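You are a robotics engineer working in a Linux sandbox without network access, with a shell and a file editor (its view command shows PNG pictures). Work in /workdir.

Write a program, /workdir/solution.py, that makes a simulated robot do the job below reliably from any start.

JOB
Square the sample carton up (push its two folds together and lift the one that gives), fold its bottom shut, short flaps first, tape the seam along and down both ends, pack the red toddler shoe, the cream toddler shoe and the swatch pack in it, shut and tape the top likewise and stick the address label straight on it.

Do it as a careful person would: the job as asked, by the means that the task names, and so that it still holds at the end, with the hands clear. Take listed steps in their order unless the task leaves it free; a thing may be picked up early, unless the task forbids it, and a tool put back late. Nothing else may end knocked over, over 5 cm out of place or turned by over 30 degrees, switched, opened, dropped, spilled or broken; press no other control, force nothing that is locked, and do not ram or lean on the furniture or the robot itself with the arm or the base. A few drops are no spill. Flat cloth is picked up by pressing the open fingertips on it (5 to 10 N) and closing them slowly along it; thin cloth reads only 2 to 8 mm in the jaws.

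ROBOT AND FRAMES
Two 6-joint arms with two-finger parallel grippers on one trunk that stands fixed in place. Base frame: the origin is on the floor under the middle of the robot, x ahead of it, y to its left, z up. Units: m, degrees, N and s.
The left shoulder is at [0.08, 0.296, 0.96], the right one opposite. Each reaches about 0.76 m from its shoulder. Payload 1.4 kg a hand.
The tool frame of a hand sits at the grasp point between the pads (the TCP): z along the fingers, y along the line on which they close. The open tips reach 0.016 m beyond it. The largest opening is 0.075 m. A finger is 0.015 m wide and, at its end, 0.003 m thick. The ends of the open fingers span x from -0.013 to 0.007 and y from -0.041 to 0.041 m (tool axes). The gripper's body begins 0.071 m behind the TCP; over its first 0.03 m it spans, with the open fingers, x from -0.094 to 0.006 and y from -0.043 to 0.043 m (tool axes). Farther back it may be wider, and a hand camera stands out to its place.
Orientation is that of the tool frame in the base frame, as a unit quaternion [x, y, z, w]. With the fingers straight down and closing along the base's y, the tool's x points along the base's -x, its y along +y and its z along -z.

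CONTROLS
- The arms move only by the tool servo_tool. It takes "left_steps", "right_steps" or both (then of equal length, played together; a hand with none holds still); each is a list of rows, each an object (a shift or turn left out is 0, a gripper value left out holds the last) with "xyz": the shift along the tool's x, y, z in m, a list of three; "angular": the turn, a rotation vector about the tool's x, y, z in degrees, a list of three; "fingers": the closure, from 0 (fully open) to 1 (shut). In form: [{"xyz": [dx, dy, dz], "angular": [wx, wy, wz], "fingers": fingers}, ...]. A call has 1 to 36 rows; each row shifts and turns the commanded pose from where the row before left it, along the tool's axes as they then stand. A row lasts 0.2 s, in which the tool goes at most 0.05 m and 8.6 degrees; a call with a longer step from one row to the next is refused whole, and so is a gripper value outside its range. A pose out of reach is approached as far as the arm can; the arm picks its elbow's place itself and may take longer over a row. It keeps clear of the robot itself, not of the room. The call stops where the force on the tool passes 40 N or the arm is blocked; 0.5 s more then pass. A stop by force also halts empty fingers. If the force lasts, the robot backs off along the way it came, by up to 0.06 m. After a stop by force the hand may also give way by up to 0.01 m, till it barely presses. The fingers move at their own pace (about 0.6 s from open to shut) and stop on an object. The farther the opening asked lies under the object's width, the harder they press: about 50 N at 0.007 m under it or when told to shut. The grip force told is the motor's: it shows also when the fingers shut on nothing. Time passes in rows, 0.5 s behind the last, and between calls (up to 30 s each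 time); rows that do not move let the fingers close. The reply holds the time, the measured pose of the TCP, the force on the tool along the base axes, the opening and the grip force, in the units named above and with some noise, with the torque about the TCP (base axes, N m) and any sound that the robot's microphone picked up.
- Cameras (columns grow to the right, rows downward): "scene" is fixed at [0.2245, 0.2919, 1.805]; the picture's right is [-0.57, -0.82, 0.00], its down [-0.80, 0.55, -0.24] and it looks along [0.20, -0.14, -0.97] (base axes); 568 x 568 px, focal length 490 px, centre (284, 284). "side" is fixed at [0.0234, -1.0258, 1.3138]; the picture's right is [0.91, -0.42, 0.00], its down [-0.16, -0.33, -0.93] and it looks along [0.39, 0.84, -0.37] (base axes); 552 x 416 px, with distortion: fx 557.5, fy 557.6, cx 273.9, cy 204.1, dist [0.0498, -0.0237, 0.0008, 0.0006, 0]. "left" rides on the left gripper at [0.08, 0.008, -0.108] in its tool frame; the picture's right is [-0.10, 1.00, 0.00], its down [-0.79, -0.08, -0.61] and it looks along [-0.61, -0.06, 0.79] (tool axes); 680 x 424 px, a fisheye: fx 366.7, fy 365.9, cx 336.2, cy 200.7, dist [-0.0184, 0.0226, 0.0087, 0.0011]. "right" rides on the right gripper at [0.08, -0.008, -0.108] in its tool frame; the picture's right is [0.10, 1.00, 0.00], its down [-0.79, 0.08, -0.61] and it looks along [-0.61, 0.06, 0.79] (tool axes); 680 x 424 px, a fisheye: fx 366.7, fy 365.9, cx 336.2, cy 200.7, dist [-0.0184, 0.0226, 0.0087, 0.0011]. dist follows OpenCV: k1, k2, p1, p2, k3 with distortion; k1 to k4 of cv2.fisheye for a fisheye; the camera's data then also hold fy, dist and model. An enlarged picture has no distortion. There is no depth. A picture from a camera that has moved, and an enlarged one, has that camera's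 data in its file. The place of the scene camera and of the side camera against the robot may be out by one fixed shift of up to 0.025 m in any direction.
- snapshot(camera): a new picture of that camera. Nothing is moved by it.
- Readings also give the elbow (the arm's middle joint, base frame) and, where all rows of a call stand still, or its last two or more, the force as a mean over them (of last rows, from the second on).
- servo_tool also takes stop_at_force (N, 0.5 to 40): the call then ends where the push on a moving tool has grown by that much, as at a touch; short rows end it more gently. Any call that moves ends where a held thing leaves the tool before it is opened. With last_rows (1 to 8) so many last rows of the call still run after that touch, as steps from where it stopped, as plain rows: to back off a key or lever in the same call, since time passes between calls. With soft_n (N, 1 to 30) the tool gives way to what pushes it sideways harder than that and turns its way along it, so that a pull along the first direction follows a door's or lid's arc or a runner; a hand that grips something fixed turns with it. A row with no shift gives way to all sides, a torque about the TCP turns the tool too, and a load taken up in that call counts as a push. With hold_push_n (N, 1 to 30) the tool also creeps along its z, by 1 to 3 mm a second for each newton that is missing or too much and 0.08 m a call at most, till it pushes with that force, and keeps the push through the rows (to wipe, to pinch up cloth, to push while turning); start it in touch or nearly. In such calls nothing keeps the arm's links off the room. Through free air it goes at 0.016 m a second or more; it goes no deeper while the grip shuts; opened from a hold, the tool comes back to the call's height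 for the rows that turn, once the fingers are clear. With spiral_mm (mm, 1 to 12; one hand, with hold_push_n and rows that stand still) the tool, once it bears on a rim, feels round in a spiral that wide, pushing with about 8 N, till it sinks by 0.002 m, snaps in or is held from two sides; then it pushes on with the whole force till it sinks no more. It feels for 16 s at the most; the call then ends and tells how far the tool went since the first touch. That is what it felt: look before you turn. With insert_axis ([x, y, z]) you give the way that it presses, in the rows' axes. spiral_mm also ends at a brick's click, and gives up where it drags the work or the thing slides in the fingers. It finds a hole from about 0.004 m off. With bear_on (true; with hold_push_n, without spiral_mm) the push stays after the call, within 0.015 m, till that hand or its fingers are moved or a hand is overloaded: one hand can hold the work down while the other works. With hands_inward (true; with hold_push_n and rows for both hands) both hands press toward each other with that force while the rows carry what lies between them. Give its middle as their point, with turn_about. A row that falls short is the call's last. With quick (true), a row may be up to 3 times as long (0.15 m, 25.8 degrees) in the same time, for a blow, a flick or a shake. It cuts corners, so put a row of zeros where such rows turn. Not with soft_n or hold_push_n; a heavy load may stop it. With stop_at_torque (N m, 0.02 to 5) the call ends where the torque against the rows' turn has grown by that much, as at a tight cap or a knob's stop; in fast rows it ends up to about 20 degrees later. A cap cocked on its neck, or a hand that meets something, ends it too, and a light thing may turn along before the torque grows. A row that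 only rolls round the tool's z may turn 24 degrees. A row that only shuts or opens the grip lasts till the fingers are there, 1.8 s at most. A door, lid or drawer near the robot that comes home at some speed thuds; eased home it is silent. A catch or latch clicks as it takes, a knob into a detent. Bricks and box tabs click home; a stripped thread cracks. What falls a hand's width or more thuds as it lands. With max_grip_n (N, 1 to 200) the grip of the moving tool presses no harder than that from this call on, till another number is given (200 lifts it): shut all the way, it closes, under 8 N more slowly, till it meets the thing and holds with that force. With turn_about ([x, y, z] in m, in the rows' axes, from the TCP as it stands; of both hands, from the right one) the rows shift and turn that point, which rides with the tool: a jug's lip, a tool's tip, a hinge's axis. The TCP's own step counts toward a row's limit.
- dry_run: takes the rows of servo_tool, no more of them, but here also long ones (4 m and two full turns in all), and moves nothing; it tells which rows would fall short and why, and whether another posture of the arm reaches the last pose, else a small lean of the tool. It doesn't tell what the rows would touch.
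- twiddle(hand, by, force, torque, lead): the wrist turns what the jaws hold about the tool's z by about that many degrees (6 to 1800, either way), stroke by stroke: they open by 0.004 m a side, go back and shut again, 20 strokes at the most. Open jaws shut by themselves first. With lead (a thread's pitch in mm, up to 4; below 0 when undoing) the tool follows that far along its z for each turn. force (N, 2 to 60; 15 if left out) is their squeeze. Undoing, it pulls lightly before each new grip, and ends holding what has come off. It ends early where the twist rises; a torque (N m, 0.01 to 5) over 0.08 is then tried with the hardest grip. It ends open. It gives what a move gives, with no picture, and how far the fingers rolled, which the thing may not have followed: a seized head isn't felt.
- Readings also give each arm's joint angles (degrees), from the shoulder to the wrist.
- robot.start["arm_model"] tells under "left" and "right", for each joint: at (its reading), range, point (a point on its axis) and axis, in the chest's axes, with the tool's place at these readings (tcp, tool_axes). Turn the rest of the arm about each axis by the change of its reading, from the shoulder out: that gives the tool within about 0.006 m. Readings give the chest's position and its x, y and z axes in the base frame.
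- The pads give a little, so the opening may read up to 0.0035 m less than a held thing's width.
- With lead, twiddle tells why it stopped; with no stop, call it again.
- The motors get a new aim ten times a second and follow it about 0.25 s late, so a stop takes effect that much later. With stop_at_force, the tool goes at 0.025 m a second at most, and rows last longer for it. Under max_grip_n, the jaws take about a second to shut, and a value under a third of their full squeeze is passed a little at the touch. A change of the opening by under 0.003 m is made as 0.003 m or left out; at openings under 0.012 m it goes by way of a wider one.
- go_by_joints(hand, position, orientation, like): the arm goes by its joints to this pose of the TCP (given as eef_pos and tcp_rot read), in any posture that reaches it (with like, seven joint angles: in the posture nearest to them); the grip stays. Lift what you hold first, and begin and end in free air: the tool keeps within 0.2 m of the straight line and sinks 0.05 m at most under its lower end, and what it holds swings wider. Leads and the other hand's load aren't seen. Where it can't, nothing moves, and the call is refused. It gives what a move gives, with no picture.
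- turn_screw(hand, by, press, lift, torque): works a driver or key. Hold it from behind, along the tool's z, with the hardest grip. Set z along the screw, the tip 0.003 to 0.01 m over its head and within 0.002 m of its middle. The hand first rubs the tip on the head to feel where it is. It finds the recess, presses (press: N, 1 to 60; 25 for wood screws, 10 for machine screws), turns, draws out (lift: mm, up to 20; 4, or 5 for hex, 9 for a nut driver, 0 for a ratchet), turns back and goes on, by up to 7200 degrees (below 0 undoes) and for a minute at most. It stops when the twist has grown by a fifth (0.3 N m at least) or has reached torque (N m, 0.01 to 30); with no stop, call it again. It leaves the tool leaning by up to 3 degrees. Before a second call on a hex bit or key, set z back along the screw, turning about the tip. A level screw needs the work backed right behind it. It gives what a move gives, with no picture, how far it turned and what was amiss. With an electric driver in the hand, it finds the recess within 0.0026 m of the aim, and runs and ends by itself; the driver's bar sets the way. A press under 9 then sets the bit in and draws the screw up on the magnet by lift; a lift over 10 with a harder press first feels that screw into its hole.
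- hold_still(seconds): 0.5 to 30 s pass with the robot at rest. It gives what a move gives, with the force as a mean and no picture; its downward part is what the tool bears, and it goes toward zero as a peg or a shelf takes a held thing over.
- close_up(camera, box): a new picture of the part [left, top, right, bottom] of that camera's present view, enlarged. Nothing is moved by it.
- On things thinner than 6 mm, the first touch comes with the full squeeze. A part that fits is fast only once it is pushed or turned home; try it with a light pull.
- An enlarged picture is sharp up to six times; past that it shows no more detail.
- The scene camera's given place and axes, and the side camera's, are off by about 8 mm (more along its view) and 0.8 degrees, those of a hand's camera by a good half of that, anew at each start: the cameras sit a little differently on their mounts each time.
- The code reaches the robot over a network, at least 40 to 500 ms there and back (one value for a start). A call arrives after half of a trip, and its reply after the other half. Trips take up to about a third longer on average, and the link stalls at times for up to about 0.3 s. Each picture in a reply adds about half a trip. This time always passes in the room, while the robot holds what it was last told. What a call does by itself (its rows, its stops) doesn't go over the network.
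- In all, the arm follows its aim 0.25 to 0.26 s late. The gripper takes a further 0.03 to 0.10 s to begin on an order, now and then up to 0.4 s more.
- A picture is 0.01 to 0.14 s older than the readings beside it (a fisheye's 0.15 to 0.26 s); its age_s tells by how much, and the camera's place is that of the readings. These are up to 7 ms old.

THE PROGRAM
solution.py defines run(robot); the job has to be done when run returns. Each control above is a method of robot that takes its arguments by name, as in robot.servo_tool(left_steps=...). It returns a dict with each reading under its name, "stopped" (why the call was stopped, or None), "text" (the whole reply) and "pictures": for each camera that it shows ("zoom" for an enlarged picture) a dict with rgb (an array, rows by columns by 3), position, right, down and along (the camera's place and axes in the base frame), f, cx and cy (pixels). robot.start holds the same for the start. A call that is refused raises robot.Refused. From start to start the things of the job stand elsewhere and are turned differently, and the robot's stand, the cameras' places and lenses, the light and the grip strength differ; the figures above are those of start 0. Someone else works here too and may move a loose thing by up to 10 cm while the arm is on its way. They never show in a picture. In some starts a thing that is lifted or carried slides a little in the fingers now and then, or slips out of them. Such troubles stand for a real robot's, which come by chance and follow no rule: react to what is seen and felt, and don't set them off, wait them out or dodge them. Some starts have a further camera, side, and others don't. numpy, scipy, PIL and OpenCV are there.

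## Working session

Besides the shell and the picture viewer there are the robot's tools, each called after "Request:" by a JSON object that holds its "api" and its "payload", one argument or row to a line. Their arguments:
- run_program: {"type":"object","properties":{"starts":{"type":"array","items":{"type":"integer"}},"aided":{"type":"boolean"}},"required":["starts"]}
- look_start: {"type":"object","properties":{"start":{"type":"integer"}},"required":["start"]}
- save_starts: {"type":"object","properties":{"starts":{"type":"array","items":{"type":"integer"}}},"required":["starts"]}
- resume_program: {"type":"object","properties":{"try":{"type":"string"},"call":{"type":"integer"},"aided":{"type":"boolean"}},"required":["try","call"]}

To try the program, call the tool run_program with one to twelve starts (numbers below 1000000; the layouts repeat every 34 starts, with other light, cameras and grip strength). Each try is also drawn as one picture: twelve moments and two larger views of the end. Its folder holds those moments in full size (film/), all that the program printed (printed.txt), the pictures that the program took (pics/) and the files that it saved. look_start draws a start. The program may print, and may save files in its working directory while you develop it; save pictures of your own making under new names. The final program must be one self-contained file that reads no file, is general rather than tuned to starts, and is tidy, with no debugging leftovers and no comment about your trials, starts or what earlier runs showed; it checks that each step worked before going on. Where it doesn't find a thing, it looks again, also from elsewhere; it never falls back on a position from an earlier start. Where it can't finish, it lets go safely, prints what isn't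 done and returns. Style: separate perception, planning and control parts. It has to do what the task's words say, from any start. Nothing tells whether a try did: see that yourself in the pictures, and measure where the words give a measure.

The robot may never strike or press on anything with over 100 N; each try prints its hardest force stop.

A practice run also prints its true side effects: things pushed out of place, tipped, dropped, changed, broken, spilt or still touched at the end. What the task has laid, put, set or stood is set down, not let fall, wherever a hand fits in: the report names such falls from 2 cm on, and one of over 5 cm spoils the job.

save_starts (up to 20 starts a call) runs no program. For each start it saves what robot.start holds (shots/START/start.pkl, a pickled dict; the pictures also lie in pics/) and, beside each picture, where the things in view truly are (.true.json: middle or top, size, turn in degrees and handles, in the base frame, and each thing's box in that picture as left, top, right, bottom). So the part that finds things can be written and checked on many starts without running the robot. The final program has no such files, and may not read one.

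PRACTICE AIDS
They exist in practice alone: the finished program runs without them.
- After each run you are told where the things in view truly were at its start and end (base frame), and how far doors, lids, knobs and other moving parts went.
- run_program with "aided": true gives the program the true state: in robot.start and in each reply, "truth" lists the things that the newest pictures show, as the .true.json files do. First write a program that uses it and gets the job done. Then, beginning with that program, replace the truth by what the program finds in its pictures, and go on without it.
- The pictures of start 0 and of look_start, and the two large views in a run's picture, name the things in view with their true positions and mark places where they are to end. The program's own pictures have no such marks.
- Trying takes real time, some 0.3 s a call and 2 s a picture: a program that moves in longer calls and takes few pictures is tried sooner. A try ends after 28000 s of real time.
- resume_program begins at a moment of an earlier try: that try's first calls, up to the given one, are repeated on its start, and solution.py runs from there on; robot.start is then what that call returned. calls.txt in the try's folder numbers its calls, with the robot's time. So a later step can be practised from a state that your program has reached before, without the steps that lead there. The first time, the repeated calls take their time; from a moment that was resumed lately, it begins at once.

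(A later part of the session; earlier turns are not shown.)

```bash
cd /workdir; sed -n 401,700p src/c_planning.py
```

```text
        phases = {'come': both(aim, (0, 0.04, 0.035, 0), (0, 0, 0.02, 0)),
                  'squeeze': both(aim, (0, 0, 0, 0), (0, 0, 0, 7)),
                  'work': both(aim, *[(part, lift, 0, 7) for part in np.linspace(0, 1, 9)], (1, -0.002, 0, 7)),
                  'ease': both(aim, (1, 0, 0, 0), (1, 0, 0.02, 0)),
                  'go': both(aim, (1, 0.04, 0.035, 0))}
        return Stroke(phases, result=state(1))

    least = 12 if carton.upper == SHUT else 24
    angles = {f'{hand}_{name}': span for hand in SIDE for name, span in (
        ('pitch', (-35, 10, 55, 0.5)), ('lean', (least, 30, 55, 0.5)), ('last_lean', (least, 30, 55, 0.5)))}
    whole, strokes = goal.heading - carton.heading, []
    for quarters in range(0, 4, 2 if carton.lying else 1):
        line = wrap(carton.heading + 90 * quarters + 75) - 75
        if abs(line + 75) < (90 if carton.lying else 62):
            most = np.clip(line + whole, min(line, -135), max(line, -20)) - line
            stroke = tune(partial(build, quarters=quarters, most=most), carton, bench, share=(0, 1, 1, 3), **angles)
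            strokes.append(replace(stroke, cost=stroke.cost + abs(goal.heading - stroke.result.heading) / 15))
    return cheapest(strokes)


# --- Flaps ---

OUTER_CORNER = np.array([0.005, 0, 0.016])
LONG_FLAP_FORCES = ((0, 0), (3, 3), (8, 5.5), (15, 8), (30, 8.5), (45, 8), (60, 7), (75, 6.5), (90, 7))


def on_flap(carton, outward, angle, radius, gap):
    """A point over an upper flap, given the way that its wall faces, and the direction that folds the flap."""
    short = abs(outward @ carton.along) > 0.5
    c, s = cos_sin(angle)
    crease = at_height(carton.centre + outward * (LENGTH if short else WIDTH) / 2, carton.rim - BOARD * short)
    folding = -UP * s - outward * c
    return crease + (UP * c - outward * s) * radius - folding * gap, folding


def plan_bend(carton, bench):
    """The outer fingers' pads, which do not skid, bend the short flaps in between the long ones; that squares and stiffens the tube."""
    def build(carton, left_pitch, right_pitch, across):
        def aim(hand, angle, force, gap=BOARD, up=0.0):
            point, folding = on_flap(carton, -SIDE[hand] * carton.along, angle, 0.058, gap)
            axes = hand_axes(carton, hand, of_hand(hand, left_pitch, right_pitch), 6 + angle / 4)
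            return Aim(point + carton.across * (across + SIDE[hand] * 0.0012 * carton.shear) + UP * up, axes, 0.04, folding * force,
                       np.array([-0.003, SIDE[hand] * 0.02, 0.016]))

        phases = {'come': both(aim, (0, 0, 0.022, 0.06), (0, 0, 0.018)),
                  'work': both(aim, *[(angle, min(angle / 8, 4)) for angle in range(0, 91, 15)]),
                  'ease': both(aim, (75, 1), (55, 0)),
                  'go': both(aim, (50, 0, BOARD, 0.065))}
        return Stroke(phases, replace(carton, upper=(170, 0)).boxes(), 0, 0.004, result=replace(carton, upper=(48, 0), shear=0.0))

    return tune(build, carton, bench, left_pitch=(0, 8, 30), right_pitch=(0, 8, 30), across=(-0.035, -0.015, 0.01))


def plan_short_flaps(carton, bench, bend, movable=False):
    """Each hand folds the short flap at its end by `bend` degrees; its two fingertips keep the tube square meanwhile."""
    def build(carton, left_pitch, right_pitch, lean, across, radius):
        def aim(hand, angle, force, gap=0.004, out=0):
            point, folding = on_flap(carton, -SIDE[hand] * carton.along, angle, radius + out, gap)
            leaning = np.interp(angle, (0, 90, 135, 160), (42, lean, 15, 8))
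            axes = hand_axes(carton, hand, of_hand(hand, left_pitch, right_pitch), leaning, 90)
            return Aim(point + carton.across * across, axes, 0.055, folding * force, OUTER_CORNER)

        rest = 0.6 * bend
        phases = {'come': both(aim, (0, 0, 0.055, 0.005), (0, 0, 0.025)),
                  'work': both(aim, *[(angle, min(angle / 15, 3 + angle / 100)) for angle in np.linspace(0, bend, 9)]),
                  'ease': both(aim, (0.85 * bend, 3), (0.7 * bend, 1), (0.55 * bend, 0)),
                  'go': both(aim, (0.55 * bend, 0, 0.04, -0.015), (25, 0, 0.05, 0.025))}
        return Stroke(phases, replace(carton, upper=(170, 0)).boxes(), result=replace(carton, upper=(rest, 0)))

    return tune(build, carton, bench, movable, left_pitch=(0, 2, 30), right_pitch=(0, 2, 30), lean=(22, 26, 36),
                across=(-0.02, 0, 0.025), radius=(0.045, 0.055, 0.06))


def long_flap_aim(carton, hand, pitch, lean, along, angle, force, gap=0.006, radius=0.065):
    """The left hand works the near long flap and the right hand the far one."""
    point, folding = on_flap(carton, -SIDE[hand] * carton.across, angle, radius, gap)
    axes = hand_axes(carton, hand, pitch - angle / 12, lean, 90)
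    return Aim(point - SIDE[hand] * carton.along * along, axes, push=folding * force)


def plan_long_flaps(carton, bench, movable=False):
    """Both long flaps are folded at once over short flaps that stay down by themselves."""
    def build(carton, left_pitch, right_pitch, left_lean, right_lean, along):
        def aim(hand, *key):
            return long_flap_aim(carton, hand, of_hand(hand, left_pitch, right_pitch), of_hand(hand, left_lean, right_lean), along, *key)

        phases = {'come': both(aim, (0, 0, 0.03, 0.1), (0, 0, 0.025, 0.062)),
                  'work': both(aim, *LONG_FLAP_FORCES),
                  'ease': both(aim, (75, 2), (50, 0), (30, 0)),
                  'go': both(aim, (20, 0, 0.01, 0.085))}
        return Stroke(phases, result=replace(carton, upper=(90, 50)))

    return tune(build, carton, bench, movable, left_pitch=(10, 30, 40), right_pitch=(0, 12, 28, 2), left_lean=(30, 42, 50),
                right_lean=(25, 42, 50), along=(0, 0, 0.012, 2))


def plan_straddle(carton, bench, movable=False):
    """For short flaps that spring up: the open hands take the far flap between their fingers, so that the lower tips
    hold the short flaps down while the upper fingers fold it; then the right hand keeps it down and the left folds the near one."""
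    def build(carton, pitch, lean, along, near_pitch):
        def astride(hand, angle, force, opening=FULL_OPENING, pitch=pitch, gap=0.0, back=0.0):
            axes = hand_axes(carton, hand, pitch, lean, 90)
            upper_tip = np.array([0, np.sign(axes[2, 1]) * opening / 2, 0.016])
            height = opening * cos_sin(pitch)[1] - 0.004 * (angle < 70)
            if angle < pitch:
                point, folding = on_flap(carton, carton.across, angle, FLAP, BOARD + gap)
                down = turn(carton.along, pitch) @ -UP
                point = point + down * (carton.rim + height - point[2]) / down[2]
            else:
                point, folding = on_flap(carton, carton.across, angle, 0.064, BOARD)
            point = point - SIDE[hand] * carton.along * along - axes[:, 2] * back
            return Aim(point, axes, opening, folding * force - UP * 2 * (0 < angle < 70 and not back), upper_tip)

        def aim(hand, *key):
            return long_flap_aim(carton, hand, *of_hand(hand, (near_pitch, 42, 0), (22, lean, along)), *key)

        last = (60, 4, 0.054)
        phases = {'come': both(astride, (0, 0, FULL_OPENING, pitch, 0.022, 0.075), (0, 0, FULL_OPENING, pitch, 0.018, 0.045)),
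                  'work': both(astride, (0, 0, FULL_OPENING, pitch, 0.012, 0.02), (1, 0, FULL_OPENING, pitch, 0.008),
                               (3, 1.5), (8, 3), (15, 4), (30, 4.5), (48, 4.5, 0.07), last),
                  'take over': {'right': [astride('right', 68, 7, 0.04)], 'left': [astride('left', 60, 0, 0.054, back=0.005)]},
                  'hold': {'right': [astride('right', 80, 8, 0.015, 30), aim('right', 90, 12)],
                           'left': [astride('left', 60, 0, 0.054, back=0.01).shifted(UP * 0.02 + carton.across * 0.01)]},
                  'cross': {'left': [astride('left', 60, 0, 0.054, back=0.01).shifted(UP * 0.09, opening=0), aim('left', 0, 0, 0.03, 0.115),
                                     aim('left', 0, 0, 0.03, 0.062)]},
                  'fold': both(aim, *LONG_FLAP_FORCES, hands=['left']),
                  'ease': both(aim, (90, 6), (75, 2), (50, 0), (30, 0)),
                  'go': both(aim, (20, 0, 0.01, 0.085))}
        phases['fold']['right'] = [replace(aim('right', 90, 0), push=-UP * 13 - 0.6 * at_height(left.push, 0)) for left in phases['fold']['left']]
        return Stroke(phases, result=replace(carton, upper=(88, 48)))

    return tune(build, carton, bench, movable, pitch=(36, 41, 46), lean=(26, 34, 44), along=(0.055, 0.062, 0.072), near_pitch=(10, 28, 40))


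# --- Taping ---

@dataclass(frozen=True)
class Hold:
    """Where the middle and the axes of a held thing lie in the tool's frame."""
    middle: np.ndarray
    axes: np.ndarray

    @staticmethod
    def at(point, tilt):
        """The hold of a tool that grips this point of the thing from above, its fingers tilted toward the thing's x."""
        tool = turn(LEFTWARD, -tilt) @ np.diag([-1.0, 1, -1])
        return Hold(-tool.T @ point, tool.T)

    def balls(self, balls):
        balls = np.array(balls, float)
        return np.column_stack([self.middle + balls[:, :3] @ self.axes.T, balls[:, 3]])

    def aim(self, point, axes, of=ZERO, **more):
        """The aim that brings the thing's point `of` there and gives the thing these axes."""
        return Aim(point, axes @ self.axes.T, at=self.middle + self.axes @ of, **more)


GUN_GRIP = np.array([-0.056, Gun.HANDLE[1], -0.002])
GUN_BALLS = [(*Gun.ROLL, 0.06), (*Gun.ROLLER + (0, 0, 0.016), 0.014), (*Gun.ROLLER - (0, 0, 0.016), 0.014),
             (0.105, -0.025, 0, 0.032), (-0.14, Gun.HANDLE[1], 0, 0.02), (-0.1, Gun.HANDLE[1], 0, 0.02)]


def gun_aim(hold, point, axes, of=ZERO, borne=1.0, **more):
    return hold.aim(point, axes, of, weight=Gun.WEIGHT * borne, weight_at=hold.middle + hold.axes @ Gun.WEIGHT_AT, **more)


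def gun_phases(gun, hold):
    def aim(up, borne=0.0, opening=0.055):
        return gun_aim(hold, gun.middle + UP * up, gun.axes, borne=borne, opening=opening)

    return {'reach': {'left': [aim(0.12), aim(0.05)]}, 'grasp': {'left': [aim(0)]}, 'lift': {'left': [aim(0.014, 1, 0), aim(0.12, 1, 0)]}}


def tape_phases(carton, hold, top_angle, leg_angle, lean, along):
    """The right hand holds the flaps down; the roller runs from past the seam's middle to the left end and down the wall."""
    out = -carton.along

    def holder(up, opening, force, against=0):
        return Aim(carton.spot(along, 0, carton.top + up), hand_axes(carton, 'right', 0, lean, 90), opening, out * against - UP * force)

    def roller(run, up, angle, push=ZERO):
        c, s = cos_sin(angle)
        head, side = -UP * c - out * s, UP * s - out * c
        return gun_aim(hold, carton.spot(-run, 0, carton.top + up), np.column_stack([head, side, np.cross(head, side)]), Gun.ROLLER, push=push)

    radius = Gun.ROLLER_RADIUS
    wall = LENGTH / 2 + BOARD + radius
    return {'come': {'right': [holder(0.09, FULL_OPENING, 0), holder(0.055, FULL_OPENING, 0)]},
            'hold': {'right': [holder(0.03, FULL_OPENING, 0), holder(0.015, 0.064, 7), holder(0.002, 0.056, 15)]},
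            'over': {'left': [roller(0.03, 0.07, top_angle + 4), roller(-0.02, 0.035, top_angle)]},
            'press': {'left': [roller(-0.02, radius, top_angle), roller(-0.02, radius, top_angle, -UP * 8)]},
            'seam': {'left': [roller(0.045, radius, top_angle, -UP * 8)]},
            'end': {'left': [roller(0.112, radius, top_angle, -UP * 8)]},
            'round': {'left': [roller(0.112, radius + 0.002, top_angle), roller(wall + 0.012, radius + 0.002, leg_angle),
                               roller(wall + 0.012, -0.012, leg_angle), roller(wall, -0.012, leg_angle)]},
            'lean': {'left': [roller(wall, -0.012, leg_angle, -out * 8)], 'right': [holder(0.002, 0.056, 17, 5)]},
            'leg': {'left': [roller(wall, -depth, leg_angle, -out * 8) for depth in (0.026, 0.04, 0.054, 0.068)]},
            'ease': {'left': [roller(wall, -0.068, leg_angle)], 'right': [holder(0.002, 0.056, 15)]},
            'cut': {'left': [roller(wall + 0.02, -0.06, leg_angle), roller(0.26, -0.04, leg_angle + 6)]},
            'go': {'left': [roller(0.25, 0.03, leg_angle + 8)]},
            'release': {'right': [holder(0.002, 0.056, 0), holder(0.05, 0.056, 0)]}}


def plan_tape(carton, bench, movable=False):
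    """Its result is the hold of the gun and the maker of the taping phases for any carton and hold."""
    def build(carton, tilt, **values):
        hold, maker = Hold.at(GUN_GRIP, tilt), partial(tape_phases, **values)
        phases = {**maker(carton, hold), **gun_phases(bench.things['gun'], hold)}
        return Stroke(phases, replace(carton, upper=SHUT).boxes(), load=hold.balls(GUN_BALLS), result=(hold, maker))

    return tune(build, carton, bench, movable, ['gun'], tilt=(18, 21, 38, 2), top_angle=(42, 62, 76), leg_angle=(45, 62, 76),
                lean=(20, 38, 48), along=(0.07, 0.085, 0.1))


# --- Packing ---

def plan_pack(carton, bench, name, spot, movable=False):
    """Takes a thing by its sides and sets it down lengthwise in the carton, at spot = (along, across)."""
    def build(carton, thing, tilt, lean, grip, level):
        length, _, height = thing.SIZE
        hold = Hold.at(np.array([grip, 0, max(0.004, 0.021 - height / 2)]), tilt)
        middle = at_height(thing.centre, TABLE + height / 2 + 0.03 * abs(cos_sin(lean)[1]))
        taken = hold.aim(middle, thing.axes @ turn(AHEAD, lean), opening=FULL_OPENING)
        upward = unit(UP - taken.axes[:, 2])

        def inside(up, opening=0.0):
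            along = np.interp(up, (0.008, 0.03, 0.125, 0.155), (spot[0], spot[0] - 0.004, spot[0] - 0.004, spot[0] - 0.035))
            across = spot[1] * np.interp(up, (0.06, 0.12), (1, 0.3))
            axes = carton.axes @ turn(LEFTWARD, np.interp(up, (0.125, 0.2), (0, -level)))
            return hold.aim(carton.spot(along, across, TABLE + 2 * BOARD + height / 2 + up), axes, opening=opening)

        clear = 0.205 + length / 2 * cos_sin(level)[1]
        phases = {'reach': [taken.shifted(upward * 0.1), taken.shifted(upward * 0.06)],
                  'grasp': [taken.shifted(upward * 0.025), taken],
                  'lift': [taken.shifted(UP * 0.02, opening=0), taken.shifted(upward * 0.1, opening=0)],
                  'over': [inside(clear)],
                  'lower': [inside(up) for up in (0.155, 0.125, 0.095, 0.06, 0.03, 0.008)],
                  'set': [inside(0)],
                  'go': [inside(up, thing.GRIPPED + 0.014) for up in (0.005, 0.03, 0.06, 0.125, 0.155, 0.2)]}
        load = hold.balls([(x, 0, 0, height / 2 + 0.008) for x in np.linspace(-1, 1, 4) * (length / 2 - 0.015)])
        return Stroke({phase: {'left': path} for phase, path in phases.items()}, carton.boxes(), load=load, result=hold, snug=0.006)

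    return cheapest(tune(partial(build, thing=bench.things[name].moved(0, 0, flip)), carton, bench, movable, [name], tilt=(5, 20, 45),
                         lean=(-35, 0, 35, 4), grip=(-0.024, 0, 0.02), level=(0, 0, 25)) for flip in (0, 180))


# --- The label ---

PINCH = np.array([-0.003, 0, 0.012])


def plan_label(carton, bench, movable=False):
    """The right hand pinches the label's free end and lays it along the near flap; the left one pins and presses it."""
    label = bench.things['label']

    def build(carton, flip, skew, dip, last_dip, along, pitch, lean):
        laid = Label(carton.spot(along, -0.038, carton.top + 0.002), carton.heading)

        def pinch(label, dip, back, up, opening=0.0, force=0):
            c, s = cos_sin(dip)
            way = yaw(skew) @ -label.along
            point = label.spot(0.045, 0.026 * cos_sin(skew)[1], label.centre[2] + up) - way * back
            return Aim(point, tool_axes(way * c - UP * s, y=UP * flip), opening, -UP * force, PINCH)

        def press(along, up, force=0, opening=0.0):
            axes = hand_axes(carton, 'left', 0 if opening else pitch, lean, 90)
            return Aim(laid.spot(along, 0, laid.centre[2] + up), axes, opening, -UP * force, OUTER_CORNER)

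        phases = {'reach': {'right': [pinch(label, dip, 0.028, 0.05, 0.03), pinch(label, dip, 0.03, 0, 0.03)]},
                  'grasp': {'right': [pinch(label, dip, 0, 0, 0.03)]},
                  'lift': {'right': [pinch(label, dip, 0, up).shifted(label.along * out)
                                     for up, out in ((0.015, 0.01), (0.04, 0.025), (0.11, 0.02))]},
                  'over': {'right': [pinch(laid, dip, 0, 0.09), pinch(laid, dip, 0, 0.045)]},
                  'lay': {'right': [pinch(laid, last_dip, 0, 0.025), pinch(laid, last_dip, 0, 0.008)]},
                  'touch': {'right': [pinch(laid, last_dip, 0, 0.003, force=2)]},
                  'near': {'left': [press(-0.01, 0.06), press(-0.005, 0.025)]},
                  'pin': {'left': [press(-0.005, 0), press(-0.005, 0, 6)]},
                  'go': {'right': [pinch(laid, last_dip, back, up, 0.011) for back, up in ((0, 0.008), (0.035, 0.008), (0.09, 0.05))]},
                  'dab': {'left': [press(-0.005, 0), press(-0.005, 0.015)]
                          + [press(along, up, force, 0.04) for along in (-0.022, -0.045, 0, 0.022, 0.045)
                             for up, force in ((0.015, 0), (0, 0), (0, 8), (0, 8), (0, 0), (0.015, 0))]}}
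        work = replace(carton, upper=SHUT).boxes() + label.boxes()[1:]
        return Stroke(phases, work, 6, result=laid)

    return cheapest(tune(partial(build, flip=flip), carton, bench, movable, ['label'], skew=skews, dip=(8, 15, 42, 2), last_dip=(20, 30, 42),
                         along=(-0.01, 0, 0.045), pitch=(0, 10, 30), lean=(15, 35, 45))
                    for flip, skews in ((1, (-90, 0, 40)), (1, (-100, -70, -30)), (-1, (-40, 60, 100))))
```

```bash
cd /workdir; cat src/b_perception.py
```

```text
# ======================================================================================================
# PERCEPTION
# ======================================================================================================

BOX_EDGES = [(a, a + bit) for a in range(8) for bit in (1, 2, 4) if not a & bit]


class View:
    """A picture with its camera."""

    def __init__(self, picture):
        self.rgb = np.asarray(picture['rgb'], np.uint8)
        self.origin = np.array(picture['position'], float)
        self.axes = np.column_stack([picture['right'], picture['down'], picture['along']])
        self.focus = np.array([picture['f'], picture.get('fy', picture['f'])], float)
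        self.middle = np.array([picture['cx'], picture['cy']], float) - 0.5
        self.fisheye = picture['dist'] if picture.get('model') == 'fisheye' else None

    def placed(self, origin, axes):
        view = copy.copy(self)
        view.origin, view.axes = origin, axes
        return view

    def project(self, points):
        local = (np.asarray(points) - self.origin) @ self.axes
        if self.fisheye is None:
            return self.middle + self.focus * local[..., :2] / local[..., 2:]
        radius = np.linalg.norm(local[..., :2], axis=-1, keepdims=True) + 1e-9
        angle = np.arctan2(radius, local[..., 2:]).clip(0, 1.4)
        angle = angle * np.polyval([*self.fisheye[::-1], 1], angle ** 2)
        return self.middle + self.focus * local[..., :2] * angle / radius

    def on_level(self, pixels, z):
        """Where the rays through pixels of an undistorted picture meet the level z."""
        flat = (np.asarray(pixels, float) - self.middle) / self.focus
        rays = np.concatenate([flat, np.ones_like(flat[..., :1])], -1) @ self.axes.T
        return self.origin + rays * (z - self.origin[2]) / rays[..., 2:]

    def pixel_size(self, point):
        return np.linalg.norm(point - self.origin, axis=-1) / self.focus[0]

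    def shows(self, pixels):
        return ((pixels > 3) & (pixels < np.array(self.rgb.shape[1::-1]) - 4)).all(-1)

    def silhouette(self, boxes):
        image = np.zeros(self.rgb.shape[:2], np.uint8)
        for box in boxes:
            points = self.project(box.corners() if self.fisheye is None else edge_points([box]))
            cv2.fillConvexPoly(image, cv2.convexHull(np.round(points * 16).astype(np.int32)), 1, shift=4)
        return image > 0


def edge_points(boxes, count=10):
    """Points along the boxes' edges, leaving out the very short ones."""
    ends = np.array([box.corners() for box in boxes])[:, BOX_EDGES].reshape(-1, 2, 3)
    ends = ends[np.linalg.norm(ends[:, 0] - ends[:, 1], axis=1) > 0.012]
    share = ((np.arange(count) + 0.5) / count)[:, None]
    return (ends[:, :1] * (1 - share) + ends[:, 1:] * share).reshape(-1, 3)


def disc(radius):
    return cv2.getStructuringElement(cv2.MORPH_ELLIPSE, (2 * max(1, round(radius)) + 1,) * 2)


def morph(mask, operation, radius):
    return cv2.morphologyEx(mask.astype(np.uint8), operation, disc(radius)) > 0


def blobs(mask):
    """The connected parts of a mask with their holes filled, largest first."""
    contours = cv2.findContours(mask.astype(np.uint8), cv2.RETR_EXTERNAL, cv2.CHAIN_APPROX_NONE)[0]
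    for contour in sorted(contours, key=cv2.contourArea, reverse=True):
        yield cv2.drawContours(np.zeros(mask.shape, np.uint8), [contour], 0, 1, -1) > 0


def signed_distance(mask):
    inside, outside = (cv2.distanceTransform(part.astype(np.uint8), cv2.DIST_L2, 5) for part in (mask, ~mask))
    return np.where(mask, 0.5 - inside, outside - 0.5).clip(-1000, 1000).astype(float)


def sample(image, pixels):
    return map_coordinates(image, np.moveaxis(pixels[..., ::-1], -1, 0), order=1, mode='nearest')


def outline_of(view, boxes):
    """Which of the boxes' edge points lie on their outline in the view."""
    pixels = view.project(edge_points(boxes))
    silhouette = morph(view.silhouette(boxes), cv2.MORPH_CLOSE, 0.005 / view.pixel_size(boxes[0].centre))
    return view.shows(pixels) & (sample(signed_distance(silhouette), pixels) > -1.3)


def table_white(view):
    """The table's colour in a view."""
    spots = np.stack(np.meshgrid(np.arange(0.3, 0.68, 0.01), np.arange(-0.5, 0.55, 0.01), [TABLE]), -1).reshape(-1, 3)
    pixels = view.project(spots)
    columns, rows = pixels[view.shows(pixels)].astype(int).T
    colours = view.rgb[rows, columns].astype(float)
    if len(colours) < 50:
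        raise Trouble('the table is not in view')
    blue = colours[:, 2]
    low, high = np.percentile(blue[blue >= 0.68 * np.percentile(blue, 98)], (45, 80))
    return np.median(colours[(blue >= low) & (blue <= high)], axis=0)


class Look:
    """A view with its colours against the table's (how red, yellow and bright) and the part that the arms hide."""

    def __init__(self, view, white, balls=()):
        self.view = view
        level = (cv2.GaussianBlur(view.rgb.astype(np.float32), (0, 0), 0.7) + 2) / (white + 2)
        self.red = np.log(level[..., 0] / level[..., 1])
        self.yellow = np.log(level[..., 1] / level[..., 2])
        self.bright = level[..., 1]
        warm = self.red + self.yellow
        self.brown = (warm > 0.27) & (self.red > 0.3 * self.yellow) & (self.red < 1.5 * self.yellow) & (self.bright > 0.045)
        self.card = self.brown & (warm < 0.85) & (self.bright > 0.2)
        self.reddish = (self.red > 0.35) & (self.yellow < 0.35 * self.red)
        self.blue = (self.yellow < -0.2) & (self.red < 0.05)
        self.dark = (self.bright < 0.45) & (np.abs(self.red) + np.abs(self.yellow) < 0.3) | (self.bright < 0.1)
        hidden = np.zeros(self.red.shape, np.uint8)
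        for ball in balls:
            centre = np.clip(view.project(ball[:3]), -1e5, 1e5).astype(int)
            cv2.circle(hidden, tuple(centre.tolist()), int((ball[3] + 0.012) / view.pixel_size(ball[:3])), 1, -1)
        self.hidden = hidden > 0

    def patches(self, mask, z, least=0.0):
        """Each connected part of a mask, with the rectangle that it covers on the level z: (part, place, length, width)."""
        for part in blobs(mask):
            contour = max(cv2.findContours(part.astype(np.uint8), cv2.RETR_EXTERNAL, cv2.CHAIN_APPROX_NONE)[0], key=len)
            points = self.view.on_level(contour[:, 0], z)[:, :2].astype(np.float32)
            if cv2.contourArea(points) < least:
                return
            centre, size, angle = cv2.minAreaRect(points * 1000)
            place = Placed(np.array([centre[0] / 1000, centre[1] / 1000, z]), angle + 90 * (size[1] > size[0]))
            yield part, place, max(size) / 1000, min(size) / 1000

    def clean(self, mask, specks=0.0, gaps=0.0):
        """A mask without specks and gaps up to these radii."""
        size = (self.view.origin[2] - TABLE - 0.05) / self.view.focus[0]
        if specks:
            mask = morph(mask, cv2.MORPH_OPEN, specks / size)
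        return morph(mask, cv2.MORPH_CLOSE, gaps / size) if gaps else mask

    def at(self, image, points):
        return sample(image.astype(float), self.view.project(np.array(points)))

    def fit(self, mask, model, count, reach=0.012):
        """Fits the outline of model(x), a list of boxes, to a mask; gives x and the share of the outline that agrees."""
        distance, x = signed_distance(mask), np.zeros(count + 1)
        size = self.view.pixel_size(model(x)[0].centre)
        for scale in (reach, reach / 3, 0.0015):
            outline = outline_of(self.view, model(x))
            seen = outline & (self.at(self.hidden, edge_points(model(x))) < 0.5)
            if seen.sum() <= 0.45 * outline.sum():
                return x, 0.0

            def misfit(x):
                """The last of x is how many mm the mask spills over the outline."""
                return (self.at(distance, edge_points(model(x))[seen]) * size + x[-1] / 1000) / scale

            x = least_squares(lambda x: np.r_[misfit(x), 0.02 * x, x[-1] * 0.001 / scale], x, loss='cauchy', max_nfev=15, ftol=1e-3).x
        agrees = np.abs(misfit(x)) < 2.2
        slopes = np.array([misfit(x + step) - misfit(x - step) for step in np.eye(count + 1)[:2] * 2])[:, agrees] * 1.5 / 4
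        return x, float(agrees.mean()) * (np.linalg.eigvalsh(slopes @ slopes.T)[0] > 3 and abs(x[-1]) < 7)


def nudged(thing, x):
    """A thing shifted by x[0] and x[1] mm and turned by x[2] degrees."""
    return thing.moved(x[0] / 1000, x[1] / 1000, x[2])


def in_reach(place):
    return 0.15 < place.centre[0] < 0.78 and abs(place.centre[1]) < 0.68


def find_flat_carton(look):
    mask = look.clean(look.card, 0.002, 0.005)
    for _, place, length, width in look.patches(look.clean(mask, 0.02), TABLE + 0.01, 0.05):
        if abs(length - 2 * FlatCarton.HALF) < 0.04 and abs(width - HEIGHT - 2 * FLAP) < 0.04:
            def slot_brightness(flat):
                return min(look.at(look.bright, [flat.spot(along, across, TABLE + 0.012) for across in (-0.11, -0.08, 0.08, 0.11)]).mean()
                           for along in WIDTH - flat.HALF + np.arange(-0.02, 0.02, 0.001))

            flat = min((FlatCarton(place.centre, wrap(place.heading + half)) for half in (0, 180)), key=slot_brightness)
            x, agreement = look.fit(mask, lambda x: nudged(flat, x).boxes(), 3)
            if agreement > 0.6:
                return nudged(flat, x)
    return None


def find_carton(look, *states):
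    """The flat or squared carton, in that one of the states which fits best; their places need only be rough."""
    mask = look.clean(look.card if isinstance(states[0], FlatCarton) else look.brown, 0.002, 0.005)
    mask = np.any([part for part, *_ in look.patches(mask, TABLE, 0.003)] or [mask], axis=0)
    bulk = next(blobs(look.clean(next(blobs(mask), mask), 0.03)), None)
    if bulk is None:
        return None

    def middle(image):
        return look.view.on_level(np.argwhere(image).mean(0)[::-1], TABLE + 0.1)

    def fit(start):
        sheared = isinstance(start, Carton) and start.lower == OPEN and start.upper != SHUT

        def varied(x):
            return replace(nudged(start, x), shear=start.shear + x[3]) if sheared else nudged(start, x)

        x, agreement = look.fit(mask, lambda x: varied(x).boxes(), 3 + sheared)
        covered = look.view.silhouette(varied(x).boxes()) & ~look.hidden
        return agreement * (agreement > 0.62 and (mask | look.dark | look.reddish)[covered].mean() > 0.88 and top_agrees(look, varied(x))), varied(x)

    offsets = [(middle(bulk) - middle(look.view.silhouette(state.boxes())))[:2] for state in states]
    for share, turned in [(0, 0)] + [(1, turned) for turned in (0, 15, -15, 35, -35, 60, -60, 90)]:
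        agreement, carton = max((fit(state.moved(*offset * share, turned)) for state, offset in zip(states, offsets)), key=lambda found: found[0])
        if agreement:
            return carton
    return None


def top_agrees(look, carton):
    """With one end shut, a lying carton has nearly the outline of a standing one; its top is plain, theirs taped or hollow."""
    if isinstance(carton, FlatCarton) or {carton.upper, carton.lower} != {OPEN, SHUT}:
        return True
    z = TABLE + (WIDTH + 2 * BOARD if carton.lying else HEIGHT + FLAP)
    spots = [carton.spot(along, across, z) for along in np.linspace(-0.11, 0.11, 23) for across in np.linspace(-0.075, 0.04, 6)]
    darker, brighter = np.percentile(look.at(look.bright, spots)[look.at(look.hidden, spots) < 0.5], (15, 85))
    shaded, has_tape = darker < 0.45 * brighter, np.mean(taped(look, carton, z)) > 0.4
    if carton.lying:
        return not shaded and not has_tape
    return has_tape or carton.upper == OPEN


def taped(look, carton, z):
    """For each twelfth of the carton's middle line, from left to right: whether its colour differs from the card's beside it."""
    def colour(along, offsets):
        points = [carton.spot(along + step, offset, z) for step in (-0.003, 0, 0.003) for offset in offsets]
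        return np.median([look.at(look.red, points), look.at(look.yellow, points)], axis=1)

    return [np.linalg.norm(colour(along, (-0.014, -0.008, 0.008, 0.014)) - colour(along, (-0.04, -0.034, 0.034, 0.04))) > 0.05
            for along in (np.arange(12) - 5.5) * LENGTH / 12]


def find_gun(look):
    parts = [patch for patch in look.patches(look.clean(look.reddish, 0.002), TABLE + 0.04, 0.001) if in_reach(patch[1])]
    hubs = [place for _, place, length, width in parts if 0.06 < width and length < 0.095]
    for (part, place, length, width), hub in itertools.product(parts, hubs):
        ahead, aside, _ = (hub.centre - place.centre) @ place.axes
        if 0.09 < length < 0.15 and width < 0.04 and 0.09 < abs(ahead) < 0.15 and 0.005 < aside * np.sign(ahead) < 0.045:
            heading = wrap(place.heading + 180 * (ahead < 0))
            gun = Gun(place.centre - yaw(heading) @ Gun.HANDLE, heading)
            x, agreement = look.fit(part, lambda x: nudged(gun, x).handle(), 3, reach=0.006)
            if agreement > 0.6:
                return nudged(gun, x)
    return None


def as_shoe(look, mask, mark=None):
    """The part of a mask that has the size of a shoe and covers the mark."""
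    for part, place, length, width in look.patches(mask, TABLE + 0.02, 0.0035):
        if 0.125 < length < 0.16 and 0.041 < width < 0.068 and in_reach(place) and (mark is None or part[mark].mean() > 0.8):
            points = look.view.on_level(np.argwhere(part)[:, ::-1], TABLE + 0.02)[:, :2]
            shoe = Shoe(place.centre, heading_of(np.linalg.eigh(np.cov(points.T))[1][:, 1]))
            return replace(shoe, centre=shoe.centre + shoe.across * ((points.mean(0) - shoe.centre[:2]) @ shoe.across[:2]))
    return None


def find_red_shoe(look):
    insoles = look.brown, look.brown & look.clean(look.reddish, gaps=0.025)
    return next(filter(None, (as_shoe(look, look.clean(look.clean(look.reddish | insole, gaps=0.004), 0.004)) for insole in insoles)), None)


def find_cream_shoe(look):
    """Its brown insole tells where it is; a little more yellow than the table, or a sharp edge, tells its outline."""
    yellow = cv2.GaussianBlur(look.yellow, (0, 0), 1.5)
    edge = np.abs(cv2.GaussianBlur(look.bright, (0, 0), 3) - look.bright)
    for insole, place, length, width in look.patches(look.clean(look.brown, 0.002, 0.002), TABLE + 0.025, 0.0005):
        rim = morph(insole, cv2.MORPH_DILATE, 0.008 / look.view.pixel_size(place.centre)) & ~insole
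        if length < 0.095 and width < 0.045 and length > 1.6 * width and in_reach(place) and look.reddish[rim].mean() < 0.1:
            table = np.median(look.at(yellow, place.centre + turn(UP, np.arange(0, 360, 10)) @ (0.07, 0, 0)))
            for step, sharp in itertools.product((0.04, 0.03, 0.055, 0.022), (0.06, 0.035)):
                shoe = as_shoe(look, look.clean(np.any(list(itertools.islice(blobs(look.clean(
                    (yellow > table + step) | (edge > sharp) | insole, gaps=0.002)), 12)), axis=0), 0.007), insole)
                if shoe:
                    return shoe
    return None


def find_swatch(look):
    """The pack is blue at both ends of its white band."""
    mask = look.clean(look.blue, 0.002)
    ends = [patch for patch in look.patches(mask, TABLE + Swatch.SIZE[2], 0.0003) if in_reach(patch[1]) and patch[2] < 0.09]
    for first, second in itertools.combinations_with_replacement(ends, 2):
        hull = cv2.convexHull(np.argwhere(first[0] | second[0])[:, ::-1].astype(np.int32))
        both = cv2.fillConvexPoly(np.zeros(mask.shape, np.uint8), hull, 1)
        _, place, length, width = next(look.patches(both, TABLE + Swatch.SIZE[2]))
        if abs(length - Swatch.SIZE[0]) < 0.012 and abs(width - Swatch.SIZE[1]) < 0.012:
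            return Swatch(place.centre, place.heading)
    return None


def find_label_on_feeder(look):
    """The label is the bright tongue that reaches into the dark top of the feeder."""
    top = TABLE + Label.FEEDER_HEIGHT
    dark = look.clean(look.dark, 0.004)
    for part, place, length, width in look.patches(dark, top, 0.004):
        if not (length < 0.19 and width > 0.1 and in_reach(place)):
            continue
        hull = cv2.fillConvexPoly(np.zeros(dark.shape, np.uint8), cv2.convexHull(np.argwhere(part)[:, ::-1].astype(np.int32)), 1)
        for _, tongue, _, _ in look.patches(look.clean((hull > 0) & ~part, 0.01), top, 0.004):
            labels = [Label(tongue.centre, wrap(tongue.heading + quarter)) for quarter in (0, 90, 180, 270)]
            label = min(labels, key=lambda label: look.at(part, [label.spot(out, aside, top) for out in (0.046, 0.051, 0.056)
                                                                 for aside in (-0.02, 0, 0.02)]).mean())
            label = replace(label, centre=label.spot(0.012, 0, top))
            free_end = look.view.silhouette([label.block((0.025, 0.1), (-0.07, 0.07), 0.074, 0.076)])
            shown = copy.copy(look)
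            shown.hidden = look.hidden | free_end
            x, agreement = shown.fit(~part, lambda x: nudged(label, x).sheet(), 3, reach=0.006)
            if agreement > 0.75:
                return nudged(label, x)
    return None


def find_label_on_carton(look, expected):
    white = (look.red + look.yellow < 0.1) & (look.bright > 0.6)
    mask = look.clean(look.clean(white, gaps=0.004), 0.004)
    x, agreement = look.fit(mask, lambda x: nudged(expected, x).sheet(), 3)
    return nudged(expected, x) if agreement > 0.55 else None


def find_table_edge(look):
    """The table's front edge, as x = slope * y + offset."""
    xs, ys = np.arange(0.55, 0.1, -0.004), np.arange(-0.26, 0.1, 0.02)
    covered = look.clean((look.bright > 0.62) | look.brown | look.reddish, gaps=0.01)
    ends = np.array([xs[np.argmin(np.r_[look.at(covered, [(x, y, TABLE) for x in xs[:-1]]) > 0.5, False])] for y in ys])
    slope = np.median((ends[8:] - ends[:-8]) / (ys[8:] - ys[:-8]))
    return slope, np.median(ends - slope * ys)


def find_fingertips(looks, camera):
    """The open fingertips in a hand's camera (placed in the tool frame): the top of what is dark in all of its looks."""
    fingers = morph(np.max([look.bright for look in looks], axis=0) < 0.42, cv2.MORPH_OPEN, 1)
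    expected = camera.project(Calibration.FINGERTIPS)
    rows, columns = np.nonzero(np.any([part for part in itertools.islice(blobs(fingers), 2) if part[-60:].any()] or [fingers], axis=0))
    tips = []
    for column, _ in expected:
        near = np.abs(columns - column) < 70
        if not near.any():
            return None
        end = near & (rows < rows[near].min() + 3)
        tips.append((columns[end].mean(), rows[near].min() - 0.5))
    return np.array(tips) if np.abs(tips - expected).max() < 65 else None


class Calibration:
    """Finds the errors of the arms' readings and of the cameras' places from the flat carton's outline in many looks."""
    FINGERTIPS = np.array([[0.005, -0.039, 0.016], [0.005, 0.039, 0.016]])
    FLAT_SPREAD = [0.03, 0.03, 3]
    SCENE_SPREAD = [0.014] * 3 + [0.6] * 3 + [1]
    HAND_SPREAD = [0.8, 0.8, 0.8, 2.5, 2.5, 2.5] + [0.006] * 3 + [0.005, 0.005, 0.011] + [0.4] * 3 + [1]

    def __init__(self, flat, scene_look, hand_looks):
        """hand_looks holds for each hand a list of (look, joint angles)."""
        self.start, self.scene_look, self.hand_looks = flat, scene_look, hand_looks
        self.spread = np.array(self.FLAT_SPREAD + self.SCENE_SPREAD + self.HAND_SPREAD * 2)
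        self.cameras, self.tips = {}, {}
        for hand, looks in hand_looks.items():
            view, (tcp, axes, _, _) = looks[0][0].view, forward(hand, looks[0][1])
            self.cameras[hand] = view.placed(axes.T @ (view.origin - tcp), axes.T @ view.axes)
            self.tips[hand] = find_fingertips([look for look, _ in looks], self.cameras[hand])
        self.looks = [scene_look] + [look for hand in SIDE for look, _ in hand_looks[hand]]
        self._unpack(np.zeros(len(self.spread)))
        self.distances = [signed_distance(self._carton_mask(look)) for look in self.looks]

    def _carton_mask(self, look):
        expected = look.view.silhouette(self.start.boxes())
        mask = morph(morph(look.card, cv2.MORPH_OPEN, 3), cv2.MORPH_CLOSE, 5)
        return np.any([part for part in itertools.islice(blobs(mask), 4) if expected[part].mean() > 0.4] or [mask], axis=0)

    def _unpack(self, x):
        flat, scene, *hands = np.split(x * self.spread, (3, 10, 26))
        self.flat = self.start.moved(*flat)
        self.scene_error = scene[:3], from_rotvec(scene[3:6])
        view = self.scene_look.view
        self.views = [view.placed(view.origin + scene[:3], self.scene_error[1] @ view.axes)]
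        self.arm_error, self.mount_error, self.tip_misfit, self.spills = {}, {}, [], [scene[6]]
        for hand, values in zip(SIDE, hands):
            offsets, shift, slide, twist, spill = np.split(values, (6, 9, 12, 15))
            self.spills += [*spill] * len(self.hand_looks[hand])
            self.arm_error[hand] = offsets, shift
            camera = self.cameras[hand]
            camera = camera.placed(camera.origin + camera.axes @ slide, camera.axes @ from_rotvec(twist))
            self.mount_error[hand] = camera.origin - self.cameras[hand].origin, camera.axes @ self.cameras[hand].axes.T
            tcps, frames, _, _ = forward(hand, np.array([joints for _, joints in self.hand_looks[hand]]) + offsets)
            self.views += [camera.placed(tcp + shift + axes @ camera.origin, axes @ camera.axes) for tcp, axes in zip(tcps, frames)]
            if self.tips[hand] is not None:
                self.tip_misfit.append((camera.project(self.FINGERTIPS) - self.tips[hand]).ravel() / 3)

    def solve(self):
        """Sets flat, scene_error, arm_error and mount_error; gives the share of all outlines that agrees."""
        x = np.zeros(len(self.spread))
        covers = [signed_distance(morph(look.dark, cv2.MORPH_OPEN, 5) | look.hidden) for look in self.looks]
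        for scale in (40, 20, 8, 3, 1.5):
            points = edge_points(self.flat.boxes())
            chosen = [outline_of(view, self.flat.boxes()) & (sample(cover, view.project(points)) > min(scale, 15) + 3)
                      for view, cover in zip(self.views, covers)]

            def misfit(x):
                self._unpack(x)
                points = edge_points(self.flat.boxes())
                return np.concatenate([sample(distance, view.project(points[seen])) + spill
                                       for view, distance, spill, seen in zip(self.views, self.distances, self.spills, chosen)])

            def residuals(x):
                off = misfit(x)
                return np.concatenate([0.25 * off / np.sqrt(1 + (off / scale) ** 2) / max(1, scale / 4), *self.tip_misfit, x])

            x = least_squares(residuals, x, max_nfev=8, ftol=2e-3).x
            off = misfit(x)
        return float(np.mean(np.abs(off) < 2.5))


class Eyes:
    """Takes the pictures, with the measured errors of the cameras' places taken out."""

    def __init__(self, robot):
        self.robot = robot
        self.scene = View(robot.start['pictures']['scene'])
        self.white = table_white(self.scene)
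        self.scene_error = ZERO, EYE
        self.mount_error = {hand: (ZERO, EYE) for hand in SIDE}

    def overview(self, balls):
        self.scene = View(self.robot.snapshot(camera='scene')['pictures']['scene'])
        self.white = table_white(self.scene)
        return Look(self._righted(self.scene), self.white, balls)

    def zoom(self, centre, radius, balls):
        view = self._righted(self.scene)
        middle, half = view.project(centre), radius / view.pixel_size(centre)
        size = np.array(view.rgb.shape[1::-1])
        box = np.r_[np.clip(middle - half, 0, size - 20), np.clip(middle + half, 20, size)].round().astype(int)
        return Look(self._righted(View(self.robot.close_up(camera='scene', box=box.tolist())['pictures']['zoom'])), self.white, balls)

    def as_read(self, hand):
        """A hand camera's look, from where the readings put it."""
        view = View(self.robot.snapshot(camera=hand)['pictures'][hand])
        return Look(view, table_white(view))

    def from_above(self, hand, pose, read_pose):
        """A hand camera's look, redrawn as if that camera looked straight down."""
        (tcp, axes), (read_tcp, read_axes), (slide, twist) = pose, read_pose, self.mount_error[hand]
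        view = View(self.robot.snapshot(camera=hand)['pictures'][hand])
        view = view.placed(tcp + axes @ (read_axes.T @ (view.origin - read_tcp) + slide), axes @ twist @ read_axes.T @ view.axes)
        down = View(dict(rgb=view.rgb, position=view.origin, right=-LEFTWARD, down=-AHEAD, along=-UP, f=420, cx=360, cy=360))
        pixels = view.project(down.on_level(np.indices((720, 720)).T, TABLE))
        down.rgb = cv2.remap(view.rgb, pixels.astype(np.float32), None, cv2.INTER_LINEAR)
        return Look(down, table_white(view))

    def _righted(self, view):
        shift, twist = self.scene_error
        return view.placed(view.origin + shift, twist @ view.axes)
```

```bash
cd /workdir; sed -n 1,30p src/a_geometry.py; sed -n '/^class Aim/,$p' src/a_geometry.py; cat an/q2.py; cat an/show.py
```

```text
"""Erects, packs, tapes and labels the sample carton with two soft arms.

Parts: GEOMETRY (frames, arm and work models), PERCEPTION (what the pictures show),
PLANNING (hand paths and their rating), CONTROL (driving the arms) and JOB (the steps and their checks).
Lengths are in m, angles in degrees, forces in N.
"""
import copy
import itertools
import math
from contextlib import suppress
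from dataclasses import dataclass, field, replace
from functools import partial

import cv2
import numpy as np
from scipy.ndimage import map_coordinates
from scipy.optimize import least_squares
from scipy.spatial.transform import Rotation

# ======================================================================================================
# GEOMETRY
# ======================================================================================================

ZERO = np.zeros(3)
EYE = np.eye(3)
AHEAD, LEFTWARD, UP = EYE
TABLE = 0.74


class Trouble(Exception):
class Aim:
    """Brings the tool's point `at` to `point`, pushing there and bearing a weight that acts at `weight_at`."""
    point: np.ndarray
    axes: np.ndarray
    opening: float = 0.0
    push: np.ndarray = field(default_factory=ZERO.copy)
    at: np.ndarray = field(default_factory=TIPS.copy)
    weight: float = 0.0
    weight_at: np.ndarray = field(default_factory=ZERO.copy)

    @property
    def tcp(self):
        return self.point - self.axes @ self.at

    def shifted(self, by, **changes):
        return replace(self, point=self.point + by, **changes)

    def toward(self, goal, share):
        start = self.tcp + self.axes @ goal.at
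        return replace(goal, point=start + (goal.point - start) * share, axes=slerp(self.axes, goal.axes, share),
                       push=self.push + (goal.push - self.push) * share,
                       weight=self.weight + (goal.weight - self.weight) * share)


# --- The carton ---

LENGTH, WIDTH, HEIGHT, FLAP, BOARD = 0.24, 0.17, 0.101, 0.0855, 0.0036
OPEN, SHUT = (0, 0), (90, 90)


@dataclass(frozen=True)
class Placed:
    """Something that stands on the table; `along` is its long side."""
    centre: np.ndarray
    heading: float

    @property
    def axes(self):
        return yaw(self.heading)

    @property
    def along(self):
        return self.axes[:, 0]

    @property
    def across(self):
        return self.axes[:, 1]

    def spot(self, along, across, z):
        return at_height(self.centre + self.along * along + self.across * across, z)

    def moved(self, dx, dy, turned=0):
        return replace(self, centre=self.centre + (dx, dy, 0), heading=self.heading + turned)

    def block(self, along, across, low, high):
        """The box that spans these ranges in the thing's own axes, with heights over the table."""
        return Box(self.spot(sum(along) / 2, sum(across) / 2, TABLE + (low + high) / 2), self.axes,
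                   ((along[1] - along[0]) / 2, (across[1] - across[0]) / 2, (high - low) / 2))


class FlatCarton(Placed):
    """The carton before it is squared up; `along` runs from the fold that stays down to the one that gives."""
    HALF = (LENGTH + WIDTH) / 2

    def boxes(self):
        panels = []
        for size, along, height, slope, deep in ((LENGTH, -WIDTH, 0.002, 0, 0.137), (WIDTH, LENGTH, 0.005, 2, 0.133),
                                                 (WIDTH, -LENGTH, 0.009, 2, 0.133), (LENGTH, WIDTH, 0.012, 0, 0.137)):
            centre, axes = self.spot(along / 2, 0, TABLE + height), self.axes @ turn(LEFTWARD, -slope)
            panels += [Box(centre, axes, (size / 2, deep - FLAP, BOARD / 2)), Box(centre, axes, (size / 2 - 0.003, deep, BOARD / 2))]
        return panels


@dataclass(frozen=True)
class Carton(Placed):
    """The squared carton; `along` runs from the left hand's end to the right hand's.

    `upper` and `lower` hold the angles of the (short, long) flaps; while the carton lies, `upper` is its near end.
    """
    upper: tuple = OPEN
    lower: tuple = OPEN
    lying: bool = False
    shear: float = 0.0

    @property
    def middle(self):
        if self.lying:
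            return at_height(self.centre, TABLE + WIDTH / 2 * cos_sin(self.shear)[0] + BOARD)
        return at_height(self.centre, TABLE + HEIGHT / 2 + (FLAP if self.lower == OPEN else BOARD / 2))

    @property
    def balance_point(self):
        """The empty carton's centre of weight, which lies toward its open end."""
        return self.middle + (-self.across if self.lying else UP) * 0.013 * ((self.upper == OPEN) - (self.lower == OPEN))

    @property
    def rim(self):
        """Height of the upper long flaps' creases."""
        return self.middle[2] + HEIGHT / 2

    @property
    def top(self):
        return self.rim + BOARD / 2

    def tipped(self):
        """The carton after a quarter turn in which its near side goes up."""
        if self.lying:
            return replace(self, lying=False)
        return replace(self, lying=True, upper=self.lower, lower=self.upper, shear=0.0)

    def flattened(self):
        """The lying carton as it would be if it fell flat."""
        return FlatCarton(self.spot(WIDTH / 2 * (1 + cos_sin(self.shear)[1]), 0, TABLE), self.heading)

    def hollow(self):
        """The room between the walls and the open flaps."""
        return self.block((-LENGTH / 2, LENGTH / 2), (-WIDTH / 2, WIDTH / 2), 0, self.rim + FLAP - TABLE)

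    def boxes(self):
        side, tube = (UP, -self.across) if self.lying else (self.across, UP)
        side = turn(tube, self.shear) @ side
        panels = []
        for kind, run, size, offset in ((0, side, WIDTH, self.along * (LENGTH + BOARD) / 2),
                                        (1, self.along, LENGTH, side * (WIDTH + BOARD) / 2)):
            crease = HEIGHT / 2 - BOARD * (1 - kind)
            for sign in (1, -1):
                wall = self.middle + sign * offset
                inward = np.cross(tube, run) * (sign if kind == 0 else -sign)
                panels.append(Box(wall, np.column_stack([run, tube, inward]), (size / 2, crease, BOARD / 2)))
                for end, angles in ((tube, self.upper), (-tube, self.lower)):
                    c, s = cos_sin(angles[kind])
                    out = end * c + inward * s
                    panels.append(Box(wall + end * crease + out * FLAP / 2, np.column_stack([run, out, inward * c - end * s]),
                                      (size / 2 - 0.003, FLAP / 2, BOARD / 2)))
        return panels


# --- The other things ---

class Gun(Placed):
    """The tape gun lying on its side, head first; the points below are taken from its middle."""
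    MID_HEIGHT, GRIPPED, SQUEEZE = 0.029, 0.021, 200
    HANDLE, ROLL, ROLLER = np.array([[-0.0868, -0.0175, 0], [0.026, 0.007, 0], [0.141, -0.050, 0]])
    ROLL_RADIUS, ROLLER_RADIUS = 0.0555, 0.012
    WEIGHT, WEIGHT_AT = 5.4, np.array([0.02, 0, 0])

    @property
    def middle(self):
        return at_height(self.centre, TABLE + self.MID_HEIGHT)

    def handle(self):
        return [Box(self.middle + self.axes @ self.HANDLE, self.axes, (0.0615, 0.0095, 0.014))]

    def boxes(self):
        roll = [Box(self.middle + self.axes @ self.ROLL, yaw(angle), (self.ROLL_RADIUS, 0.023, self.MID_HEIGHT))
                for angle in (0, 45, 90, 135)]
        return self.handle() + roll + [self.block((0.08, 0.154), (-0.063, 0.0), 0, 0.058)]


class Shoe(Placed):
    SIZE, GRIPPED, SQUEEZE = (0.141, 0.05, 0.045), 0.038, 22

    def boxes(self):
        length, width, height = self.SIZE
        return [self.block((-length / 2, length / 2), (-width / 2, width / 2), 0, height)]


class Swatch(Shoe):
    SIZE, GRIPPED = (0.075, 0.046, 0.025), 0.045


class Label(Placed):
    """The label; on its feeder, `along` points to the end that stands out."""
    HALF, GRIPPED, SQUEEZE = (0.057, 0.038), 0.0, 200
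    FEEDER_HEIGHT = 0.075

    def sheet(self):
        return [Box(self.centre, self.axes, (*self.HALF, 0.0002))]

    def boxes(self):
        return self.sheet() + [self.block((-0.086, 0.034), (-0.06, 0.06), 0, self.FEEDER_HEIGHT)]

from pl import *
def one(n):
    flat,bench=layout(n); out=[]; t0=time.time()
    def move(c,g,f):
        for i in range(5):
            if abs(g.heading-c.heading)<4 and np.linalg.norm((g.centre-c.centre)[:2])<.008: break
            s=f(c,bench,g); c=s.result
            if not s.sound: out.append('  [mv %s]'%show(s))
        if i>1 and i!=3: out.append('x%d'%i)
        return replace(c,heading=wrap(c.heading+80,180)-80) if f is plan_shift else c
    def prep(tag,f,c,*a):
        s=f(c,bench,*a)
        if not s.sound:
            m=best_place(lambda c,b,movable:f(c,b,*a,movable=movable),c,bench)
            if m.strain<s.strain-.15:
                out.append('%s %.1f>%s'%(tag,s.strain,pl(m.place))); s=f(move(c,m.place,plan_drag if tag=='sq' else plan_shift),bench,*a)
        if not s.sound: out.append('!%s %s'%(tag,show(s)))
        if tag=='lab': out.append('sk %d %d'%(s.values['flip'],s.values['skew']))
        return s
    c=prep('sq',plan_square,flat).result
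    st=plan_tape(Carton(np.array([.40,bench.things['gun'].centre[1]-.25,0]),-85,SHUT),bench,True).place
    s=plan_stand(c,bench,st); c=s.result
    if not s.sound: out.append('!stand '+show(s))
    b=plan_bend(c,bench); c=b.result
    if not b.sound: out.append('!bend '+show(b))
    if os.environ.get('ST'): return '%2d %s %s %d %d %d '%(n,pl(c),s.values['hand'][0],s.values['first'],s.values['last'],s.values['lean'])+' | '.join(o for o in out if o[0]=='!')
    c=prep('sh',plan_short_flaps,c,150).result; c=prep('lo',plan_long_flaps,c).result; c=replace(prep('tape0',plan_tape,c).place,upper=SHUT)
    c=move(c,c.moved(0,0,180),plan_shift)
    c=prep('tip1',plan_tip,c,st).result;c=prep('tip2',plan_tip,c,st).result
    for k,sp in (('swatch pack',(.081,0)),('red shoe',(.041,.034)),('cream shoe',(.041,-.031))):
        c=prep(k[:3],plan_pack,c,k,sp).place; del bench.things[k]
        if k[0]=='s': c=move(c,c.moved(0,0,180),plan_shift)
    c=prep('sh',plan_short_flaps,c,108).result; c=prep('str',plan_straddle,c).result; c=replace(prep('tape1',plan_tape,c).place,upper=SHUT)
    c=move(c,c.moved(0,0,180),plan_shift); prep('lab',plan_label,c)
    return '%2d %2ds '%(n,time.time()-t0)+' | '.join(out)
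pmap(one,[int(a) for a in sys.argv[1:]] or range(34))
# show.py cols size RUN:call,call ... -> pics/a.png
from log import *
cols,size=int(sys.argv[1]),int(sys.argv[2]); ims=[]
for a in sys.argv[3:]:
    run,calls=a.split(':'); L=load(run); c0=L[0][1].get('call',0)
    for c in calls.split(','):
        im=pic(L[int(c)-c0])['rgb'].copy(); cv2.putText(im,f'{run[-3:]}:{c}',(5,25),0,.8,(255,255,0),2); ims.append(im)
h=max(i.shape[0]/i.shape[1] for i in ims)
ims=[np.pad(i,((0,int(i.shape[1]*h)-i.shape[0]+1),(0,0),(0,0))) for i in ims]
sheet(ims,cols,(size,int(size*h)))
```

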